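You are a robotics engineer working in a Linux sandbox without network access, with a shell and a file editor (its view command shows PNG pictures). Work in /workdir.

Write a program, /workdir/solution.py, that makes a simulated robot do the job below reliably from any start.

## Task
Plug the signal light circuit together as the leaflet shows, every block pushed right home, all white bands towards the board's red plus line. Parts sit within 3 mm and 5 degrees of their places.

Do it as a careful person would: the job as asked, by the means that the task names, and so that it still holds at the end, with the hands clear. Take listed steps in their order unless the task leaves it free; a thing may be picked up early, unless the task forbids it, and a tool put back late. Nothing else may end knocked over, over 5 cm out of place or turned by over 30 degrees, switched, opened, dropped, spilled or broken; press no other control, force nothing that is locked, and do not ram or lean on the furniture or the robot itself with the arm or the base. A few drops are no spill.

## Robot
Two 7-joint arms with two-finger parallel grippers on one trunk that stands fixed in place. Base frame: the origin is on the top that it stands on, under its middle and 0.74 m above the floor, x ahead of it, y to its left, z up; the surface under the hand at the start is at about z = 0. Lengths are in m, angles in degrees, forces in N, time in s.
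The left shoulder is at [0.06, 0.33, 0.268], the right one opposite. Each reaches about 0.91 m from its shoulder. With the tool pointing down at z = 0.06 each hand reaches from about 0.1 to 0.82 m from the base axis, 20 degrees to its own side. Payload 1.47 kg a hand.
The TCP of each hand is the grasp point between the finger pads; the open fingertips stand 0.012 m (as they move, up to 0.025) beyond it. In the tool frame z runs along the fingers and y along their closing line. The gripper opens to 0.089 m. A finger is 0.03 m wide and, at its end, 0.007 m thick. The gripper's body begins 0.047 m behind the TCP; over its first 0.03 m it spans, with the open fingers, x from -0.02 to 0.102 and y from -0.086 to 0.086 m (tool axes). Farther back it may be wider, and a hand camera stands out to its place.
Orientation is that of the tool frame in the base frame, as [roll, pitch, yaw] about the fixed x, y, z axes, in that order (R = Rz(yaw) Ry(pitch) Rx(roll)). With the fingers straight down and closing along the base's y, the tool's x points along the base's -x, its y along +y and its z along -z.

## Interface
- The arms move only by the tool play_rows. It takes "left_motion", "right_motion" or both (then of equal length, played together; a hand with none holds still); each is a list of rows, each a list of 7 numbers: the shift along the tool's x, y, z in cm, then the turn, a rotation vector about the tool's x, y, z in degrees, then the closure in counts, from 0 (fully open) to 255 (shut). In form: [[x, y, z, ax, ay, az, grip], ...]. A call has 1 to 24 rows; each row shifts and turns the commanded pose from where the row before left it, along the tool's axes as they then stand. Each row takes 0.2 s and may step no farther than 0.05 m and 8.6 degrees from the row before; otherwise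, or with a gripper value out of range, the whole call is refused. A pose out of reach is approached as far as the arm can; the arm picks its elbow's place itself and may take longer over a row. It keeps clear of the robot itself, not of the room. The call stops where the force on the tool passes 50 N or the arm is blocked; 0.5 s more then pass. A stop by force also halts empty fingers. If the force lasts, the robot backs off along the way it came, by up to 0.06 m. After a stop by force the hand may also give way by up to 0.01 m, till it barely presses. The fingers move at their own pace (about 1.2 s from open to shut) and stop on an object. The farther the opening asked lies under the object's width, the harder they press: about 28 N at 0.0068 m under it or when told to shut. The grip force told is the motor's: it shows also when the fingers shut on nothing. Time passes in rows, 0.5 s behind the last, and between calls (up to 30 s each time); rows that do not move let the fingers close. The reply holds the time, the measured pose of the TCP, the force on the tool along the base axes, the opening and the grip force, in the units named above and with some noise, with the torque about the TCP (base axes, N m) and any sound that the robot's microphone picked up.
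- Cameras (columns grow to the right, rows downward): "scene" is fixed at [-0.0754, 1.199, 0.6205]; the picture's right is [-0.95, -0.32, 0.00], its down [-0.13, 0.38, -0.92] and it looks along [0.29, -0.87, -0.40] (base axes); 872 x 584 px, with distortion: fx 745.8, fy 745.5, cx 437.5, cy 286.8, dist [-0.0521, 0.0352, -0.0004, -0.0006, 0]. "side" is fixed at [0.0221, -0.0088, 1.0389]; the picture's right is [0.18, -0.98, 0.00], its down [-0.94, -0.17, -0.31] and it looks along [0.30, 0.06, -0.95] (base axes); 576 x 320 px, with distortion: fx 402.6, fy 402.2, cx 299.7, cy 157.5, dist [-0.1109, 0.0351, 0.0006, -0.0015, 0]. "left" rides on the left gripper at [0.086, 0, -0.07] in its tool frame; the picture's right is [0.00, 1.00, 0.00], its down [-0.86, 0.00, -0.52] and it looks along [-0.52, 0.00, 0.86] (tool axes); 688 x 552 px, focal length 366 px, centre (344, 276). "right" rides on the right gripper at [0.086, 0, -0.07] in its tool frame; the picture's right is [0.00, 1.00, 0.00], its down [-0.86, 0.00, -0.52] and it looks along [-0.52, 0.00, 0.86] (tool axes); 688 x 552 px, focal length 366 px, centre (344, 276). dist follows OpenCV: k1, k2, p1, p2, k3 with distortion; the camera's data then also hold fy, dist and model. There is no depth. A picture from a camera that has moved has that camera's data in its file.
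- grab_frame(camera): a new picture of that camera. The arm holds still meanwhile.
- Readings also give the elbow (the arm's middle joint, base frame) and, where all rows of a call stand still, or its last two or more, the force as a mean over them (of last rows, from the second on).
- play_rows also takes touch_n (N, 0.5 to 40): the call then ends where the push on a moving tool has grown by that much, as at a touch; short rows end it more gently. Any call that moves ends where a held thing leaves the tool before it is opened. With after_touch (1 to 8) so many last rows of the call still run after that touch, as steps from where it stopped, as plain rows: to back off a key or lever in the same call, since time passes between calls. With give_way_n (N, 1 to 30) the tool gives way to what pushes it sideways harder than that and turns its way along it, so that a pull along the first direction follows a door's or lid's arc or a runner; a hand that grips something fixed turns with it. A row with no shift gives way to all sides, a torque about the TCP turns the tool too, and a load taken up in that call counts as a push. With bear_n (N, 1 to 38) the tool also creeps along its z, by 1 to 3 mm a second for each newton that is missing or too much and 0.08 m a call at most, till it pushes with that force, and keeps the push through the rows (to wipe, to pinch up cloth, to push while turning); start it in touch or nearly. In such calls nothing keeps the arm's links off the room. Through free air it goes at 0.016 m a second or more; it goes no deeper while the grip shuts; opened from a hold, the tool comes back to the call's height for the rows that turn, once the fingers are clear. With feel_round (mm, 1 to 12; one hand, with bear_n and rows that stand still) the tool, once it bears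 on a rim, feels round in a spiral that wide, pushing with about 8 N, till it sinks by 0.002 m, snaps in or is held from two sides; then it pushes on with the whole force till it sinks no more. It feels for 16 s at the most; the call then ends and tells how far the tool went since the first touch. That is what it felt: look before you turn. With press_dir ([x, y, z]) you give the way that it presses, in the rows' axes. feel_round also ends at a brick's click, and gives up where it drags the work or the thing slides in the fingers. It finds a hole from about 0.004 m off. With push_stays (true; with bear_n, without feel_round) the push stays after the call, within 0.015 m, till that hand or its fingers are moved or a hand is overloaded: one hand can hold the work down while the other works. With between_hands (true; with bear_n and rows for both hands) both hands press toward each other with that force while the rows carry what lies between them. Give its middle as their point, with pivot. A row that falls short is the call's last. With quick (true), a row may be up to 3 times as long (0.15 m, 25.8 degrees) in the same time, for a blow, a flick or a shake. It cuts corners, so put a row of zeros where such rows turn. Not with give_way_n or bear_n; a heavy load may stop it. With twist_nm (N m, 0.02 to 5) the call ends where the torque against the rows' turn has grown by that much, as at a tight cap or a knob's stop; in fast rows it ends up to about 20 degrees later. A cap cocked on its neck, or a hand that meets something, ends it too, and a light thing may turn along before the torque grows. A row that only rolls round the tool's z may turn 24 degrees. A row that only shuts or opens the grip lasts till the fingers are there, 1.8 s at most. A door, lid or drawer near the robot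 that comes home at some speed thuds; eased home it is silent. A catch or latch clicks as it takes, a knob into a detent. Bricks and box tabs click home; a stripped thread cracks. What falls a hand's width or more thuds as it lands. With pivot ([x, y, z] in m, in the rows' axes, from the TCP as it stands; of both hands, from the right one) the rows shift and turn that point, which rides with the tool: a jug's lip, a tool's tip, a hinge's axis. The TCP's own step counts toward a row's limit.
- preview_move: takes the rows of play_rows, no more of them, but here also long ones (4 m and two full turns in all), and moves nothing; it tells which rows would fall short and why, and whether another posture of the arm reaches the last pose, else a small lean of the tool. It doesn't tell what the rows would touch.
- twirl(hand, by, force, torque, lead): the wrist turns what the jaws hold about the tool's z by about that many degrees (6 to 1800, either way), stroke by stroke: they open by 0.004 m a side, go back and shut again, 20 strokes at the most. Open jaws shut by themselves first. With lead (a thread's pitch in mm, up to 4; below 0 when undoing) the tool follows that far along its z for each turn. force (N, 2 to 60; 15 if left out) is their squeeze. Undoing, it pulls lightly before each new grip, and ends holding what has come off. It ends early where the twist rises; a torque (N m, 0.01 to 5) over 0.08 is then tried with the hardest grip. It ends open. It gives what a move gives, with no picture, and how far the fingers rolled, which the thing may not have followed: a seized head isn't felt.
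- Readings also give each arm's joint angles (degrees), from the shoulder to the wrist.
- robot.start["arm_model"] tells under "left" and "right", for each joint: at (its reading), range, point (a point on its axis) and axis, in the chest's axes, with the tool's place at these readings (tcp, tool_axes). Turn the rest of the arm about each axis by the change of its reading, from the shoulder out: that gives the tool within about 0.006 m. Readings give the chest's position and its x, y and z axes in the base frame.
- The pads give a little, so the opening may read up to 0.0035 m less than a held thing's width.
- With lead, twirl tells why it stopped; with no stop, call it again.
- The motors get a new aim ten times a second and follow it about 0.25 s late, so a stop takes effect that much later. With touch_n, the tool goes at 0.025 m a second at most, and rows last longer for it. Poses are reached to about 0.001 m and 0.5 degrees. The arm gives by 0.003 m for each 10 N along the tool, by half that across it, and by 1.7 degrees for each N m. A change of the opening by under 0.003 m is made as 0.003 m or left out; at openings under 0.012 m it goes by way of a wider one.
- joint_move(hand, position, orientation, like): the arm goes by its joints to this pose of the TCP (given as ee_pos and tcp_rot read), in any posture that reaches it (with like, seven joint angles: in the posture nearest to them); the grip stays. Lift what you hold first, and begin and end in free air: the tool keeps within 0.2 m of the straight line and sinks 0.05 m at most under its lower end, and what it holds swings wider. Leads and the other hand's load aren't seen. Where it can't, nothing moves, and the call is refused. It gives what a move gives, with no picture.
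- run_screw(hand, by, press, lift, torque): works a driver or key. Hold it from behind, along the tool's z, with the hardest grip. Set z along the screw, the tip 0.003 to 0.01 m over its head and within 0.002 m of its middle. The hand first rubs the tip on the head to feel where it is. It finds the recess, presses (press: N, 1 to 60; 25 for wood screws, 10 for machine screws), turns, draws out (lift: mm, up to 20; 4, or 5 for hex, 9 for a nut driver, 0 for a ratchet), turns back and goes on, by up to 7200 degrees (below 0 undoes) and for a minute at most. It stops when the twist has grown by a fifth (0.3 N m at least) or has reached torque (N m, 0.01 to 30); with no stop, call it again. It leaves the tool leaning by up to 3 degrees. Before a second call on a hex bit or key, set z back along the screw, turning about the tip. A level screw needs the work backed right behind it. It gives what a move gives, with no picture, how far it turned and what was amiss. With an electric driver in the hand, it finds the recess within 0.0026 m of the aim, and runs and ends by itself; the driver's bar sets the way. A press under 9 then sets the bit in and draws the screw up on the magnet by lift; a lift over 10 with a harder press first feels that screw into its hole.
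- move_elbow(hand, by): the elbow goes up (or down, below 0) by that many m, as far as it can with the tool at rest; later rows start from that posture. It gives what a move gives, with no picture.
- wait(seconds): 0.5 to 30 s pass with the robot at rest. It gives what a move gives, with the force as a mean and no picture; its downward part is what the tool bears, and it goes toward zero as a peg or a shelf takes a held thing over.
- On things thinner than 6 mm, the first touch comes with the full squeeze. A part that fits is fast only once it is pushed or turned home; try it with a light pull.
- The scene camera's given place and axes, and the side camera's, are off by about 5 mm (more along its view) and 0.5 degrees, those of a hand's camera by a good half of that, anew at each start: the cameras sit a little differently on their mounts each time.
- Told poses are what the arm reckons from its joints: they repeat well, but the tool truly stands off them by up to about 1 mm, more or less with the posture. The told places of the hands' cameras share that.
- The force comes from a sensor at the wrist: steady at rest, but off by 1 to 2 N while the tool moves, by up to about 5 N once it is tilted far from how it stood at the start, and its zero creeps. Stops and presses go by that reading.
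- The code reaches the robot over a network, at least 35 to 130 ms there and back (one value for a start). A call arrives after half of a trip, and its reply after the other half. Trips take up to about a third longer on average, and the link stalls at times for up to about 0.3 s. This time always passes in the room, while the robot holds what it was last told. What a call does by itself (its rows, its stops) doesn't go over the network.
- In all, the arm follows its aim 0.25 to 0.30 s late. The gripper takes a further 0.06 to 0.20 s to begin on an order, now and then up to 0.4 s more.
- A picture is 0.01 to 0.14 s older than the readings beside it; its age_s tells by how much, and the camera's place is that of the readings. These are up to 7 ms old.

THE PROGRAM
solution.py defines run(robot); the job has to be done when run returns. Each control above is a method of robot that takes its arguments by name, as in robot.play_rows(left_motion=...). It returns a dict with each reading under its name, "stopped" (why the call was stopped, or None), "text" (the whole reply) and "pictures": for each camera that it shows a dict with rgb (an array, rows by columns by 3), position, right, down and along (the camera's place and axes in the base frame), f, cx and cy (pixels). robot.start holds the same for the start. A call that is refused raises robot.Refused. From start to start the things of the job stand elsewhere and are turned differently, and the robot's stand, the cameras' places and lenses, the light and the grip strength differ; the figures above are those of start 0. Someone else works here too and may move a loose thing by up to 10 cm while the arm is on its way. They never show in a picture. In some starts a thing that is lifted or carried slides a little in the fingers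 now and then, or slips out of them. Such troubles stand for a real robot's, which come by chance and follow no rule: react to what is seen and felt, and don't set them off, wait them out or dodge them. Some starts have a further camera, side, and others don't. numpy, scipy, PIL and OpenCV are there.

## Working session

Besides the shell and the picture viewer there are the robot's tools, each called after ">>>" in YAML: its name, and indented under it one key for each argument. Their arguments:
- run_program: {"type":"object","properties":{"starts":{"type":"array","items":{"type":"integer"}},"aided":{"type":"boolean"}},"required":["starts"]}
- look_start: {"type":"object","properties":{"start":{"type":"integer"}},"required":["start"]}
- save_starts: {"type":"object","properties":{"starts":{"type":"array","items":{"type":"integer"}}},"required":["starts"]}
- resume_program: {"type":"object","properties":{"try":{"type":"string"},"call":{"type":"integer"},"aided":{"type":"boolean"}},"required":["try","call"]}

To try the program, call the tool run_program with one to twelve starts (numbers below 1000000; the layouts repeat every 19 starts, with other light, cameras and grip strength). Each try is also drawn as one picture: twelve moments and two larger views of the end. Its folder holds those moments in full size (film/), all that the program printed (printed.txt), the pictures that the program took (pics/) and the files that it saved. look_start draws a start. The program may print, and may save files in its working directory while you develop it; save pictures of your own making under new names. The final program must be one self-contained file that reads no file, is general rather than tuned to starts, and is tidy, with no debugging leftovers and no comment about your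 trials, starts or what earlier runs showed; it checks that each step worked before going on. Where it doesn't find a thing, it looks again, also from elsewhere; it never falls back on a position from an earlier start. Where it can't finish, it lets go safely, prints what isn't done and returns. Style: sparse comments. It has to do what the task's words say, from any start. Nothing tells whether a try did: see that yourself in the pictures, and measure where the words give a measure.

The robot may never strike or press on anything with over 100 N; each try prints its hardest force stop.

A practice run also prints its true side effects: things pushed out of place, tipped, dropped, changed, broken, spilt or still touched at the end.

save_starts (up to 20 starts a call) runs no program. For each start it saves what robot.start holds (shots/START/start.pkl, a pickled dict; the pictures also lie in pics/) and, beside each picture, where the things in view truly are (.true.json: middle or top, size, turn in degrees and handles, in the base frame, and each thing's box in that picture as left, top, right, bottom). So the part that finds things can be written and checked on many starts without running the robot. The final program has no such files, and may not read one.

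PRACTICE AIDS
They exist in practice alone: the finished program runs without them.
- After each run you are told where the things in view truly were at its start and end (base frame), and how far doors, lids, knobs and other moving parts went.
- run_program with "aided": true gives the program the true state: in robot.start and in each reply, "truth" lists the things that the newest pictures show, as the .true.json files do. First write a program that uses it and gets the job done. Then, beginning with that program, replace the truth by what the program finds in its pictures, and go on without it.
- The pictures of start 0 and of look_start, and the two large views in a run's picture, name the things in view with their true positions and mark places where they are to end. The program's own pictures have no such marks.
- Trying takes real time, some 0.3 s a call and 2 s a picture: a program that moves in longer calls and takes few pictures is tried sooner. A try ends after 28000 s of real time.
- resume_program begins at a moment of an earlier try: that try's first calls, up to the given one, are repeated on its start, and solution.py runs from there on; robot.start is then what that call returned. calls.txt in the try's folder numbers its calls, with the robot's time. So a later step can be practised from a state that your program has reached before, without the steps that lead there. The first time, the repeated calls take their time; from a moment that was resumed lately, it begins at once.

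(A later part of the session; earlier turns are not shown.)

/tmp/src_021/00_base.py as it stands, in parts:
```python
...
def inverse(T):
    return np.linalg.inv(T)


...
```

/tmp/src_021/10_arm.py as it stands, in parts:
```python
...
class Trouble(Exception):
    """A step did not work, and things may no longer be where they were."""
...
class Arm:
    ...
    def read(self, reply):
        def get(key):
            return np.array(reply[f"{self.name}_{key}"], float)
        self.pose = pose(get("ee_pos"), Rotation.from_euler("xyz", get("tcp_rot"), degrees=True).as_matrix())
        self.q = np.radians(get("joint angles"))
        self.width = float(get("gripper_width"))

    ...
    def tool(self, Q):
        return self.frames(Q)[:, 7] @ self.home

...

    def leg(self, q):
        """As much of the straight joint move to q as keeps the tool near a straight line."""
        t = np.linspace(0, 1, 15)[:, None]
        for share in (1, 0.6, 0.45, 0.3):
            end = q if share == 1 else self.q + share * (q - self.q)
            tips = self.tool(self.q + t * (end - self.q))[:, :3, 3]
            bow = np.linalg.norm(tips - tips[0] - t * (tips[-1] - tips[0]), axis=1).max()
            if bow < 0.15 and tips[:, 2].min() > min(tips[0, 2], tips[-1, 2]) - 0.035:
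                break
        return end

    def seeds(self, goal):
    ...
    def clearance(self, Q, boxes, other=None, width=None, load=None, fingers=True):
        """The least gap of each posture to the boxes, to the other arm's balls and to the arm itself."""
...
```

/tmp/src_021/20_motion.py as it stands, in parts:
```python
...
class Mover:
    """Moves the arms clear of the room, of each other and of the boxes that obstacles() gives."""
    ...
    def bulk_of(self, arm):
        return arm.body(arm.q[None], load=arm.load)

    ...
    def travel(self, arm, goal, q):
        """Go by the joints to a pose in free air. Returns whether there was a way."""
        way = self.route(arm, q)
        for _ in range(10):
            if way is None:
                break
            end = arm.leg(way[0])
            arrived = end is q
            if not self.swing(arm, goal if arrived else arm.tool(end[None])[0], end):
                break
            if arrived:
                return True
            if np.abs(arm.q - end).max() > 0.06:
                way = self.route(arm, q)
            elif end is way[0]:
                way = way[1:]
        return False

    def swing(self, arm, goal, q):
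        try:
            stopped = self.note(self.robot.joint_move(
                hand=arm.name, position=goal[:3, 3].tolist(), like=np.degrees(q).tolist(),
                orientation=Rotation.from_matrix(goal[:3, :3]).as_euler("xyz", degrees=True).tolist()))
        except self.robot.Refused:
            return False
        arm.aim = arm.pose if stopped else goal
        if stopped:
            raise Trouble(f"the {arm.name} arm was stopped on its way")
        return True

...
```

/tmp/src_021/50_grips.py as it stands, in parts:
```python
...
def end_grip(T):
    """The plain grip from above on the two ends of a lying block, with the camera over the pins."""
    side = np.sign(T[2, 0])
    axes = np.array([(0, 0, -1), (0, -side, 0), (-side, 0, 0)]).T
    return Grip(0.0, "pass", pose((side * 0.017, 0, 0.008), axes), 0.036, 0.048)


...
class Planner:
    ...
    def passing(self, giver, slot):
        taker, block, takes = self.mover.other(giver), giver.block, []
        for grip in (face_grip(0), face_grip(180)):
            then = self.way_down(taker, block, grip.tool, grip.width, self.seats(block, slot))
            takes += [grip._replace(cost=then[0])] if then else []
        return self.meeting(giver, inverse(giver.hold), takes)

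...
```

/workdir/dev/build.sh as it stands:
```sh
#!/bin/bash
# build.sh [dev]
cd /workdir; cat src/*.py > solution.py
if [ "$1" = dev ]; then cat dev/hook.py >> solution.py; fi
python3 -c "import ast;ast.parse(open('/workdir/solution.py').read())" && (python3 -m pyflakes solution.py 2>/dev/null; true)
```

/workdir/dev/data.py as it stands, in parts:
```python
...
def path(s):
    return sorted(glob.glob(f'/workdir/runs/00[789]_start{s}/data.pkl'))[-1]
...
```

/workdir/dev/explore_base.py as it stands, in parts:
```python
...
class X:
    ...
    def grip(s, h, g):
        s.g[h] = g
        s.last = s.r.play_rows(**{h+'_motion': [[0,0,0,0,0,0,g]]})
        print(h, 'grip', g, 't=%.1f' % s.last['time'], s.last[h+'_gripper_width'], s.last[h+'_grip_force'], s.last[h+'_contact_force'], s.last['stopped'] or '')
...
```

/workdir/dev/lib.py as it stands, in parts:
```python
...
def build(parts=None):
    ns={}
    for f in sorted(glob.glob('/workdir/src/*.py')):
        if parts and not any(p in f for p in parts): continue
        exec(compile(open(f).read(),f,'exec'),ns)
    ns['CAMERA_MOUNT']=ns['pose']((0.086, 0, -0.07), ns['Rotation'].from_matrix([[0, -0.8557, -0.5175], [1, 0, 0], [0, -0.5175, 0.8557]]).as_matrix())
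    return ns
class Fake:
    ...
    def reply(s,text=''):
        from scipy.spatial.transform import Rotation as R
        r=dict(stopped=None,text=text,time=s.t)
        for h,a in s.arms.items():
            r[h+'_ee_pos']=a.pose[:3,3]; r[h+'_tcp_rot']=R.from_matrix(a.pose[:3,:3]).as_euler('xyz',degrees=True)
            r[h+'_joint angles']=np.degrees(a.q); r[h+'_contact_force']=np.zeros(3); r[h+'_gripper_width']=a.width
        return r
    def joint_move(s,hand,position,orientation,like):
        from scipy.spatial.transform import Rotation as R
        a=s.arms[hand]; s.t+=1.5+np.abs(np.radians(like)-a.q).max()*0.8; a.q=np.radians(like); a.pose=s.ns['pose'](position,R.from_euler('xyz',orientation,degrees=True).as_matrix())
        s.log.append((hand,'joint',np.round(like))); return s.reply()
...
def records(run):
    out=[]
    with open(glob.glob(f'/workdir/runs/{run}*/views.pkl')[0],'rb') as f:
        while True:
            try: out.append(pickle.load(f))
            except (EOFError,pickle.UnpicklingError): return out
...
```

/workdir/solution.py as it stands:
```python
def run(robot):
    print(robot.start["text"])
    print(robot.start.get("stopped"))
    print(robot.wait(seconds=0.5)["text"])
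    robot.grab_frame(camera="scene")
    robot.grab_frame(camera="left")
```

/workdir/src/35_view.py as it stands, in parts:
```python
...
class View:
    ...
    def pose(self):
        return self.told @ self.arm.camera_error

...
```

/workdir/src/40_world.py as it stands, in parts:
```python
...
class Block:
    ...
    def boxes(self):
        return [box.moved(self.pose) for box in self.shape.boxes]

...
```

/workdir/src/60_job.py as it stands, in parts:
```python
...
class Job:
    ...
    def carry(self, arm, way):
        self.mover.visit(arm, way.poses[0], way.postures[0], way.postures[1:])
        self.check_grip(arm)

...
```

>>> resume_program:
  try: "022_start119"
  call: 164

```text
start 119: the program ran to its end; ended at 259 s after 3 calls; force stops 0; side effects: none; picture: runs/024_start119/film.png
truly, at the start (base frame, m): plug-in board middle [0.325, 0.123, 0.014], turned -4.0 degrees; battery block middle [0.227, -0.234, 0.01], turned 93.0 degrees; fuse block middle [0.335, 0.347, 0.029], turned -90.0 degrees; link block middle [0.376, -0.266, 0.011], turned -159.0 degrees; green button block middle [0.277, 0.347, 0.029], turned -90.0 degrees; resistor block middle [0.393, 0.283, 0.029], turned -90.0 degrees; green light block middle [0.449, -0.188, 0.011], turned -141.0 degrees; red button block middle [0.393, -0.207, 0.029], turned -90.0 degrees; resistor block middle [0.212, -0.137, 0.011], turned -81.0 degrees; red light block middle [0.196, 0.289, 0.011], turned -101.0 degrees; yellow button block middle [0.335, -0.143, 0.029], turned -90.0 degrees; resistor block middle [0.335, 0.283, 0.029], turned -90.0 degrees; yellow light block middle [0.393, 0.347, 0.033], turned 90.0 degrees; signal circuit leaflet middle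 [0.609, 0.027, 0.133], turned -92.0 degrees; black block rack middle [0.335, 0.315, 0.011], turned -90.0 degrees; blue block rack middle [0.335, -0.175, 0.011], turned -90.0 degrees
truly, at the end (base frame, m): plug-in board middle [0.325, 0.123, 0.014], turned -4.0 degrees; battery block middle [0.227, -0.234, 0.01], turned 93.0 degrees; fuse block middle [0.335, 0.347, 0.029], turned -90.0 degrees; link block middle [0.376, -0.266, 0.011], turned -159.0 degrees; green button block middle [0.295, 0.073, 0.035], turned 176.0 degrees; resistor block middle [0.299, 0.125, 0.035], turned 176.0 degrees; green light block middle [0.303, 0.177, 0.039], turned -4.0 degrees; red button block middle [0.393, -0.207, 0.029], turned -90.0 degrees; resistor block middle [0.212, -0.137, 0.011], turned -81.0 degrees; red light block middle [0.339, 0.175, 0.039], turned 177.0 degrees; yellow button block middle [0.335, -0.143, 0.029], turned -90.0 degrees; resistor block middle [0.335, 0.283, 0.029], turned -90.0 degrees; yellow light block middle [0.393, 0.347, 0.033], turned 90.0 degrees; black block rack middle [0.335, 0.315, 0.011], turned -90.0 degrees; signal circuit leaflet middle [0.609, 0.027, 0.133], turned -92.0 degrees; blue block rack middle [0.335, -0.175, 0.011], turned -90.0 degrees
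time: 257.6
left_ee_pos: [0.3633, 0.1721, 0.1411]
left_tcp_rot: [-179.9, 1.0, 85.8]
left_contact_force: [-0.2, 0.0, 0.2]
left_torque: [0.01, -0.02, 0.01]
left_gripper_width: 0.0
left_grip_force: 22.3
left_joint angles: [27.0, -17.8, 0.0, 150.6, 1.3, 47.0, 111.9]
left_elbow: [0.0251, 0.3481, 0.5631]
right_ee_pos: [0.3203, -0.0426, 0.3026]
right_tcp_rot: [179.9, 30.1, -89.9]
right_contact_force: [-0.1, -0.2, -0.4]
right_torque: [0.11, -0.02, 0.03]
right_gripper_width: 0.0458
right_grip_force: 0.0
right_joint angles: [42.1, -32.7, -5.0, 142.3, 26.1, 54.1, 114.9]
right_elbow: [-0.022, -0.41, 0.5431]
chest position: [0.0001, 0.0001, 0.268]
chest axes: [[1.0, 0.0, 0.0], [0.0, 1.0, 0.0], [0.0, 0.0, 1.0]]
stopped (left hand): the held thing left the tool; the commanded pose is now the measured one
stopped (left hand): the held thing left the tool; the commanded pose is now the measured one
time: 258.7
left_ee_pos: [0.3632, 0.172, 0.1412]
left_tcp_rot: [180.0, 1.0, 85.7]
left_contact_force: [-0.1, -0.1, 0.1]
left_mean force: [-0.08, -0.08, 0.14]
left_torque: [0.03, -0.01, 0.01]
left_gripper_width: 0.0
left_grip_force: 22.9
left_joint angles: [27.0, -17.9, 0.0, 150.6, 1.3, 46.9, 111.9]
left_elbow: [0.0242, 0.3479, 0.563]
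right_ee_pos: [0.3203, -0.0426, 0.3026]
right_tcp_rot: [179.9, 30.1, -89.9]
right_contact_force: [0.0, -0.3, -0.4]
right_mean force: [0.03, -0.4, -0.45]
right_torque: [0.11, -0.01, 0.04]
right_gripper_width: 0.0458
right_grip_force: 0.0
right_joint angles: [42.1, -32.7, -5.0, 142.3, 26.1, 54.1, 114.9]
right_elbow: [-0.022, -0.41, 0.5431]
chest position: [0.0001, 0.0001, 0.268]
chest axes: [[1.0, 0.0, 0.0], [0.0, 1.0, 0.0], [0.0, 0.0, 1.0]]
```

>>> resume_program:
  try: "022_start119"
  call: 371

```text
start 119: the program ran to its end; ended at 613 s after 3 calls; force stops 0; side effects: signal link is still touched; picture: runs/025_start119/film.png
truly, at the start (base frame, m): plug-in board middle [0.325, 0.123, 0.014], turned -4.0 degrees; battery block middle [0.227, -0.234, 0.01], turned 93.0 degrees; fuse block middle [0.335, 0.347, 0.029], turned -90.0 degrees; link block middle [0.376, -0.266, 0.011], turned -159.0 degrees; green button block middle [0.277, 0.347, 0.029], turned -90.0 degrees; resistor block middle [0.393, 0.283, 0.029], turned -90.0 degrees; green light block middle [0.449, -0.188, 0.011], turned -141.0 degrees; red button block middle [0.393, -0.207, 0.029], turned -90.0 degrees; resistor block middle [0.212, -0.137, 0.011], turned -81.0 degrees; red light block middle [0.196, 0.289, 0.011], turned -101.0 degrees; yellow button block middle [0.335, -0.143, 0.029], turned -90.0 degrees; resistor block middle [0.335, 0.283, 0.029], turned -90.0 degrees; yellow light block middle [0.393, 0.347, 0.033], turned 90.0 degrees; signal circuit leaflet middle [0.609, 0.027, 0.133], turned -92.0 degrees; black block rack middle [0.335, 0.315, 0.011], turned -90.0 degrees; blue block rack middle [0.335, -0.175, 0.011], turned -90.0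 degrees
truly, at the end (base frame, m): plug-in board middle [0.325, 0.123, 0.014], turned -4.0 degrees; battery block middle [0.227, -0.234, 0.01], turned 93.0 degrees; fuse block middle [0.335, 0.347, 0.029], turned -90.0 degrees; link block middle [0.376, -0.292, 0.119], turned -98.0 degrees; green button block middle [0.295, 0.073, 0.035], turned 176.0 degrees; resistor block middle [0.299, 0.125, 0.035], turned 176.0 degrees; green light block middle [0.303, 0.177, 0.039], turned -4.0 degrees; red button block middle [0.356, 0.069, 0.035], turned -4.0 degrees; resistor block middle [0.421, 0.116, 0.041], turned 176.0 degrees; red light block middle [0.415, 0.166, 0.039], turned 15.0 degrees; yellow button block middle [0.417, 0.064, 0.035], turned -4.0 degrees; resistor block middle [0.36, 0.121, 0.035], turned 176.0 degrees; yellow light block middle [0.493, 0.155, 0.011], turned -134.0 degrees; blue block rack middle [0.335, -0.175, 0.011], turned -90.0 degrees; tape measure middle [0.65, -0.43, 0.033], turned -70.0 degrees; signal circuit leaflet middle [0.609, 0.027, 0.133], turned -92.0 degrees
time: 611.8
left_ee_pos: [0.3808, -0.291, 0.1362]
left_tcp_rot: [180.0, 0.0, -161.8]
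left_contact_force: [-0.2, 0.0, -0.1]
left_mean force: [-0.2, -0.01, -0.12]
left_torque: [-0.01, -0.02, 0.0]
left_gripper_width: 0.036
left_grip_force: 28.1
left_joint angles: [60.7, 55.9, 4.4, 47.9, -3.7, 76.3, -97.7]
left_elbow: [0.1892, 0.0908, 0.3891]
right_ee_pos: [0.2865, -0.4767, 0.4588]
right_tcp_rot: [165.7, -5.2, 68.8]
right_contact_force: [0.2, -0.5, -0.2]
right_mean force: [0.12, -0.37, -0.07]
right_torque: [0.08, 0.0, 0.0]
right_gripper_width: 0.0329
right_grip_force: 0.1
right_joint angles: [-28.5, -44.7, -6.3, 118.7, 3.5, 92.8, -101.2]
right_elbow: [-0.091, -0.2542, 0.513]
chest position: [0.0001, 0.0001, 0.268]
chest axes: [[1.0, 0.0, 0.0], [0.0, 1.0, 0.0], [0.0, 0.0, 1.0]]
None
time: 612.9
left_ee_pos: [0.3807, -0.291, 0.1362]
left_tcp_rot: [180.0, 0.0, -161.8]
left_contact_force: [-0.2, 0.0, -0.1]
left_mean force: [-0.21, -0.01, -0.13]
left_torque: [0.0, -0.02, 0.0]
left_gripper_width: 0.036
left_grip_force: 28.3
left_joint angles: [60.7, 55.9, 4.4, 47.9, -3.7, 76.3, -97.7]
left_elbow: [0.1892, 0.0908, 0.3891]
right_ee_pos: [0.2865, -0.4767, 0.4588]
right_tcp_rot: [165.7, -5.2, 68.8]
right_contact_force: [0.2, -0.3, -0.1]
right_mean force: [0.13, -0.39, -0.07]
right_torque: [0.06, -0.01, -0.01]
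right_gripper_width: 0.0329
right_grip_force: 0.1
right_joint angles: [-28.5, -44.7, -6.3, 118.7, 3.5, 92.8, -101.2]
right_elbow: [-0.091, -0.2542, 0.513]
chest position: [0.0001, 0.0001, 0.268]
chest axes: [[1.0, 0.0, 0.0], [0.0, 1.0, 0.0], [0.0, 0.0, 1.0]]
```

```bash
cd /workdir && sed -n 350,400p runs/022_start119/calls.txt | tr '\n' ';'; cat dev/t_job.py
```

```text
350 553.9 s play_rows;351 558.0 s joint_move;352 559.1 s wait;353 559.2 s grab_frame;354 562.8 s play_rows;355 564.3 s play_rows;356 566.9 s play_rows;357 568.7 s play_rows;358 569.8 s wait;359 569.9 s grab_frame;360 571.6 s play_rows;361 573.5 s joint_move;362 574.9 s joint_move;363 577.3 s joint_move;364 578.3 s wait;365 578.4 s grab_frame;366 581.8 s play_rows;367 583.6 s play_rows;368 585.0 s play_rows;369 587.4 s play_rows;370 588.9 s play_rows;371 590.7 s wait;372 591.7 s play_rows;373 593.5 s wait;374 594.5 s play_rows;375 596.3 s wait;376 597.3 s play_rows;377 602.2 s joint_move;378 603.5 s joint_move;379 605.2 s joint_move;380 606.3 s wait;381 606.4 s grab_frame;382 607.5 s wait;383 607.6 s grab_frame;384 610.0 s play_rows;385 611.9 s play_rows;386 613.3 s play_rows;387 614.5 s play_rows;388 617.9 s play_rows;389 619.0 s wait;390 619.0 s grab_frame;391 620.2 s wait;392 620.2 s grab_frame;393 622.1 s joint_move;394 625.5 s joint_move;395 626.6 s wait;396 626.6 s grab_frame;397 629.9 s play_rows;398 632.8 s play_rows;399 634.0 s play_rows;400 635.6 s play_rows;import sys,time; sys.path.insert(0,'/workdir/dev')
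from lib import *
np.set_printoptions(linewidth=200,precision=3,suppress=True)
ns=build(); globals().update(ns)
class F(Fake):
    want=0.0
    def wait(s,seconds): s.t+=seconds; return s.reply()
    def play_rows(s,**k):
        h='left' if 'left_motion' in k else 'right'; rows=k[h+'_motion']; a=s.arms[h]; w0=a.width; c0=getattr(a,'c',0)
        r=Fake.play_rows(s,**k); a.c=rows[-1][6]
        a.width=(w0 if c0==255 else s.want) if a.c==255 else min(0.0887,0.0893-0.000352*a.c)
        r=s.reply(r['text']+(' snap' if k.get('touch_n')==22 else ''))
        if r['text'].startswith('short'): print('   SHORT',h,a.pose[:3,3],np.degrees(a.q).round())
        if k.get('touch_n')==3: r['stopped']="touch row's line"
        return r
    def grab_frame(s,camera): return dict(pictures={camera:dict(rgb=np.zeros((40,40,3),np.uint8),f=366,cx=344,cy=276)})
for s in map(int,sys.argv[1:]):
    r=F(s,ns); J=Job(r); w=J.world; t0=time.time()
    _,fx,lf=pickle.load(open(f'/tmp/calib{s}.pkl','rb')); first=[1]
    def find_board(v): w.fixtures.setdefault('board',fx['board']); return True
    def find_leaflet(v): w.leaflet=lf
    def find_racks(v): w.fixtures.update(fx)
    def find_blocks(v):
        w.blocks=[Block(k,T) for k,T,r in pickle.load(open(f'/workdir/dev/blocks{s}.pkl','rb'))] if first else keep[0]
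        first.clear()
    keep=[None]; sv=J.survey
    def survey(*a): keep[0]=list(w.blocks); sv(*a)
    J.survey=survey
    w.find_board,w.find_leaflet,w.find_racks,w.find_blocks=find_board,find_leaflet,find_racks,find_blocks
    w.calibrate=w.track_board=w.find_again=lambda *a:True; w.seat_height=lambda *a:0.0
    J.check_hold=lambda *a:None
    co=J.close_on
    def close_on(arm,block,grip): r.want=grip.width; co(arm,block,grip); r.want=0
    J.close_on=close_on
    J.run()
    print(s,'sim %.0f real %.0f calls %d joint %d'%(r.t,time.time()-t0,len(r.log),sum(l[1]=='joint' for l in r.log)),flush=True)
```

```bash
cd /workdir && cp /tmp/final_022.py solution.py; grep -h "REFUSED" runs/0{18,19,20,21,23}_start*/log.txt | cut -c1-330 | sed 's/^ *[0-9]* *[0-9.]* //' | sort | uniq -c | sort -rn | head; grep -n "link" runs/023_start119/log.txt | head; grep -A22 "take left link" runs/023_start119/log.txt | grep -v "   err" | cut -c1-250
```

```text
     12 REFUSED joint_move it found no way there; nothing moved
335: 297  469.8 drag right link None c0.1 at [ 0.3792 -0.2644  0.0105]
338: 301  475.0  again 59 link True [ 0.   0.5  0.1  0.4  0.  -0. ] e0.55 b0.96 m0.96 s1.00
346: 307  486.0  again 60 link True [ 0.  -0.1  1.3 -0.2  0.   0. ] e0.49 b0.94 m0.94 s1.00
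347: 307  486.0 take right link pass c2.1 at [ 0.3801 -0.2916  0.0105]
350: 311  491.6  again 61 link True [ 0.  -0.1  0.   1.1  0.  -0. ] e0.50 b0.91 m0.91 s1.00
384: 341  537.2  home [67] link True z1.1 e0.53 b0.96 m0.96 s1.00
465: 405  637.5  home [78, 79, 80] link True z-0.1 e0.50 b0.77 m0.77 s1.38
```

```bash
cd /workdir && cat > /tmp/t_way.py <<'E'
import sys,time; sys.path.insert(0,'/workdir/dev')
from lib import *
np.set_printoptions(linewidth=200,precision=3,suppress=True)
ns=build(); globals().update(ns)
R=records('023_start119'); r=R[61]
class F(Fake):
    def wait(s,seconds): return s.reply()
f=F(5,ns); J=Job(f); w=J.world
w.fixtures,w.leaflet=r['fixtures'],r['leaflet']
for k,T,slot in r['blocks']:
    b=Block(k,T); b.slot=slot; w.blocks.append(b)
link=[b for b in w.blocks if b.kind=='link'][0]; w.blocks.remove(link); w.held.append(link)
Q=dict(left=[60.7, 55.9, 4.4, 47.9, -3.7, 76.3, -97.7],right=[-28.5, -44.7, -6.3, 118.7, 3.5, 92.8, -101.2])
for h in Q:
    for a in (f.arms[h],J.mover.arms[h]):
        a.q=np.radians(Q[h]); a.pose=a.aim=a.tool(a.q[None])[0]; a.width=0.036 if h=='left' else 0.033
L=J.mover.arms['left']; print(L.pose[:3,3])
L.block=link; L.grip=end_grip(link.pose); L.hold=inverse(L.grip.tool)
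rt=Mover.route
def route(self,arm,goal):
    x=rt(self,arm,goal); print('route',arm.name,np.degrees(arm.q).round(),'->',np.degrees(goal).round(),None if x is None else [np.degrees(v).round() for v in x]); return x
Mover.route=route
slot=CIRCUIT[9][1]
for k in range(4):
    plan=J.planner.passing(L,slot); _,give,take,grip=plan; J.planner.tried.append(give.poses[0])
    try: J.carry(L,give); print('ok'); break
    except Trouble as e: print(e)
print(f.log)
E
OMP_NUM_THREADS=1 python3 /tmp/t_way.py
```

```text
[ 0.381 -0.291  0.136]
route left [ 61.  56.   4.  48.  -4.  76. -98.] -> [ 46. -27.  -5. 153.  58.  36.  87.] [array([ 46., -27.,  -5., 153.,  58.,  36.,  87.])]
ok
[('left', 'joint', array([ 46., -27.,  -5., 153.,  58.,  36.,  87.]))]
```

```bash
cd /workdir && cat >> /tmp/t_way.py <<'E'
q0=np.radians(Q['left']); q1=L.q
out=[]
for s in (1,0.6,0.45,0.3):
    q=q0+s*(q1-q0); T=L.tool(q[None])[0] if s<1 else give.poses[0]
    out.append((s,T[:3,3].round(4).tolist(),Rotation.from_matrix(T[:3,:3]).as_euler('xyz',degrees=True).round(2).tolist(),np.degrees(q).round(1).tolist()))
t=np.linspace(0,1,11)[:,None]; print(L.tool(q0+t*(q1-q0))[:,:3,3])
print(L.clearance(q0+t*(q1-q0),J.mover.boxes(),J.mover.bulk_of(J.mover.arms['right']),load=L.load))
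open('/workdir/solution.py','w').write('''OUT=%r
def run(robot):
    for k in range(2):
        for s,p,o,q in OUT:
            try:
                r=robot.joint_move(hand="left",position=p,orientation=o,like=q); print(s,"ok",r["left_joint angles"],q,r["time"])
                if s==1: return
                break
            except robot.Refused as e: print(s,"refused",e)
'''%out)
E
OMP_NUM_THREADS=1 python3 /tmp/t_way.py
```

```text
[ 0.381 -0.291  0.136]
route left [ 61.  56.   4.  48.  -4.  76. -98.] -> [ 46. -27.  -5. 153.  58.  36.  87.] [array([ 46., -27.,  -5., 153.,  58.,  36.,  87.])]
ok
[('left', 'joint', array([ 46., -27.,  -5., 153.,  58.,  36.,  87.]))]
[[ 0.381 -0.291  0.136]
 [ 0.375 -0.279  0.164]
 [ 0.37  -0.262  0.189]
 [ 0.365 -0.24   0.213]
 [ 0.361 -0.214  0.233]
 [ 0.357 -0.183  0.248]
 [ 0.352 -0.15   0.259]
 [ 0.347 -0.113  0.264]
 [ 0.34  -0.074  0.263]
 [ 0.331 -0.034  0.254]
 [ 0.32   0.006  0.238]]
[0.089 0.086 0.062 0.051 0.053 0.066 0.075 0.089 0.105 0.124 0.114]
```

>>> resume_program:
  try: "022_start119"
  call: 371

```text
start 119: the program ran to its end; ended at 618 s after 4 calls; force stops 0; side effects: signal link is still touched; picture: runs/026_start119/film.png
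truly, at the start (base frame, m): plug-in board middle [0.325, 0.123, 0.014], turned -4.0 degrees; battery block middle [0.227, -0.234, 0.01], turned 93.0 degrees; fuse block middle [0.335, 0.347, 0.029], turned -90.0 degrees; link block middle [0.376, -0.266, 0.011], turned -159.0 degrees; green button block middle [0.277, 0.347, 0.029], turned -90.0 degrees; resistor block middle [0.393, 0.283, 0.029], turned -90.0 degrees; green light block middle [0.449, -0.188, 0.011], turned -141.0 degrees; red button block middle [0.393, -0.207, 0.029], turned -90.0 degrees; resistor block middle [0.212, -0.137, 0.011], turned -81.0 degrees; red light block middle [0.196, 0.289, 0.011], turned -101.0 degrees; yellow button block middle [0.335, -0.143, 0.029], turned -90.0 degrees; resistor block middle [0.335, 0.283, 0.029], turned -90.0 degrees; yellow light block middle [0.393, 0.347, 0.033], turned 90.0 degrees; signal circuit leaflet middle [0.609, 0.027, 0.133], turned -92.0 degrees; black block rack middle [0.335, 0.315, 0.011], turned -90.0 degrees; blue block rack middle [0.335, -0.175, 0.011], turned -90.0 degrees
truly, at the end (base frame, m): plug-in board middle [0.325, 0.123, 0.014], turned -4.0 degrees; battery block middle [0.227, -0.234, 0.01], turned 93.0 degrees; fuse block middle [0.335, 0.347, 0.029], turned -90.0 degrees; link block middle [0.32, -0.002, 0.219], turned 90.0 degrees; green button block middle [0.295, 0.073, 0.035], turned 176.0 degrees; resistor block middle [0.299, 0.125, 0.035], turned 176.0 degrees; green light block middle [0.303, 0.177, 0.039], turned -4.0 degrees; red button block middle [0.356, 0.069, 0.035], turned -4.0 degrees; resistor block middle [0.421, 0.116, 0.041], turned 176.0 degrees; red light block middle [0.415, 0.166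, 0.039], turned 15.0 degrees; yellow button block middle [0.417, 0.064, 0.035], turned -4.0 degrees; resistor block middle [0.36, 0.121, 0.035], turned 176.0 degrees; yellow light block middle [0.493, 0.155, 0.011], turned -134.0 degrees; blue block rack middle [0.335, -0.175, 0.011], turned -90.0 degrees; signal circuit leaflet middle [0.609, 0.027, 0.133], turned -92.0 degrees; black block rack middle [0.335, 0.315, 0.011], turned -90.0 degrees
1 refused it found no way there; nothing moved
0.6 refused it found no way there; nothing moved
0.45 ok [52.5, 18.8, 1.7, 94.9, 23.3, 58.4, -14.1] [54.0, 18.7, -0.0, 95.0, 24.0, 58.4, -14.4] 614.5
1 ok [43.7, -26.6, -3.7, 152.5, 58.5, 37.3, 87.0] [45.9, -26.7, -5.5, 152.6, 57.8, 36.5, 87.4] 617.7
```

```bash
cd /workdir && python3 - <<'E'
def sub(f,a,b):
    s=open(f).read(); assert s.count(a)==1,(f,a,s.count(a)); open(f,'w').write(s.replace(a,b))
sub('src/10_arm.py','''    def leg(self, q):
        """As much of the straight joint move to q as keeps the tool near a straight line."""
        t = np.linspace(0, 1, 15)[:, None]
        for share in (1, 0.6, 0.45, 0.3):
''','''    def legs(self, q):
        """Ends of ever shorter parts of the straight joint move to q that keep the tool near a straight line."""
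        t = np.linspace(0, 1, 15)[:, None]
        for share in (1, 0.6, 0.45, 0.3):
''')
sub('src/10_arm.py','''            if bow < 0.15 and tips[:, 2].min() > min(tips[0, 2], tips[-1, 2]) - 0.035:
                break
        return end
''','''            if share == 0.3 or bow < 0.15 and tips[:, 2].min() > min(tips[0, 2], tips[-1, 2]) - 0.035:
                yield end
''')
sub('src/20_motion.py','''        for _ in range(10):
            if way is None:
                break
            end = arm.leg(way[0])
            arrived = end is q
            if not self.swing(arm, goal if arrived else arm.tool(end[None])[0], end):
                break
            if arrived:
                return True
''','''        for _ in range(8):
            for end in arm.legs(way[0]) if way else ():
                if self.swing(arm, goal if end is q else arm.tool(end[None])[0], end):
                    break
            else:
                return False
            if end is q:
                return True
''')
sub('src/20_motion.py','''            raise Trouble(f"the {arm.name} arm was stopped on its way")''','''            raise Trouble(stopped.split(";")[0])''')
E
grep -n "\.leg\b\|\.leg(" src/*.py dev/*.py; dev/build.sh dev; sed -n '/def travel/,/def make_room/p' src/20_motion.py; OMP_NUM_THREADS=1 timeout 500 python3 dev/t_job.py 5 6 2>&1 | tail -5
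```

```text
    def travel(self, arm, goal, q):
        """Go by the joints to a pose in free air. Returns whether there was a way."""
        way = self.route(arm, q)
        for _ in range(8):
            for end in arm.legs(way[0]) if way else ():
                if self.swing(arm, goal if end is q else arm.tool(end[None])[0], end):
                    break
            else:
                return False
            if end is q:
                return True
            if np.abs(arm.q - end).max() > 0.06:
                way = self.route(arm, q)
            elif end is way[0]:
                way = way[1:]
        return False

    def swing(self, arm, goal, q):
        try:
            stopped = self.note(self.robot.joint_move(
                hand=arm.name, position=goal[:3, 3].tolist(), like=np.degrees(q).tolist(),
                orientation=Rotation.from_matrix(goal[:3, :3]).as_euler("xyz", degrees=True).tolist()))
        except self.robot.Refused:
            return False
        arm.aim = arm.pose if stopped else goal
        if stopped:
            raise Trouble(stopped.split(";")[0])
        return True

    def make_room(self, arm, Q, wanted=0.05):
The circuit is complete.
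5 sim 447 real 14 calls 251 joint 79
The circuit is complete.
6 sim 385 real 9 calls 214 joint 69
```

```bash
cd /workdir && sed -i 's/        for _ in range(8):\n            for end/XX/' src/20_motion.py && python3 - <<'E'
f='/workdir/src/20_motion.py'; s=open(f).read(); a='''        for _ in range(8):
            for end'''; assert s.count(a)==1; open(f,'w').write(s.replace(a,a.replace('8','10')))
E
dev/build.sh dev; cat dev/show.sh
```

```text
#!/bin/bash
# brief digest of runs
for d in "$@"; do for f in /workdir/runs/$d*/log.txt; do echo "== $f"; 
grep 'TROUBLE\|REFUSED\|END\|inspect\|put_down\|press_again\|survey\|drag \|feel_round\|out of reach\|Error\|stops so far: . | stop\|thud\|left the\|home.*False\|again.*False' $f | sed 's/the commanded pose.*//' | cut -c1-${W:-210};
awk '/  joint/{for(i=1;i<=NF;i++) if($i=="off" && $(i+1)>16) print}' $f | cut -c1-120
echo -n "flip:"; grep ' flip ' $f | awk '{printf " %s",$NF}'; echo; echo -n "home z:"; grep ' home ' $f | grep -o 'z-\?[0-9.]*' | tr -d z | tr '\n' ' '; echo; done; done
```

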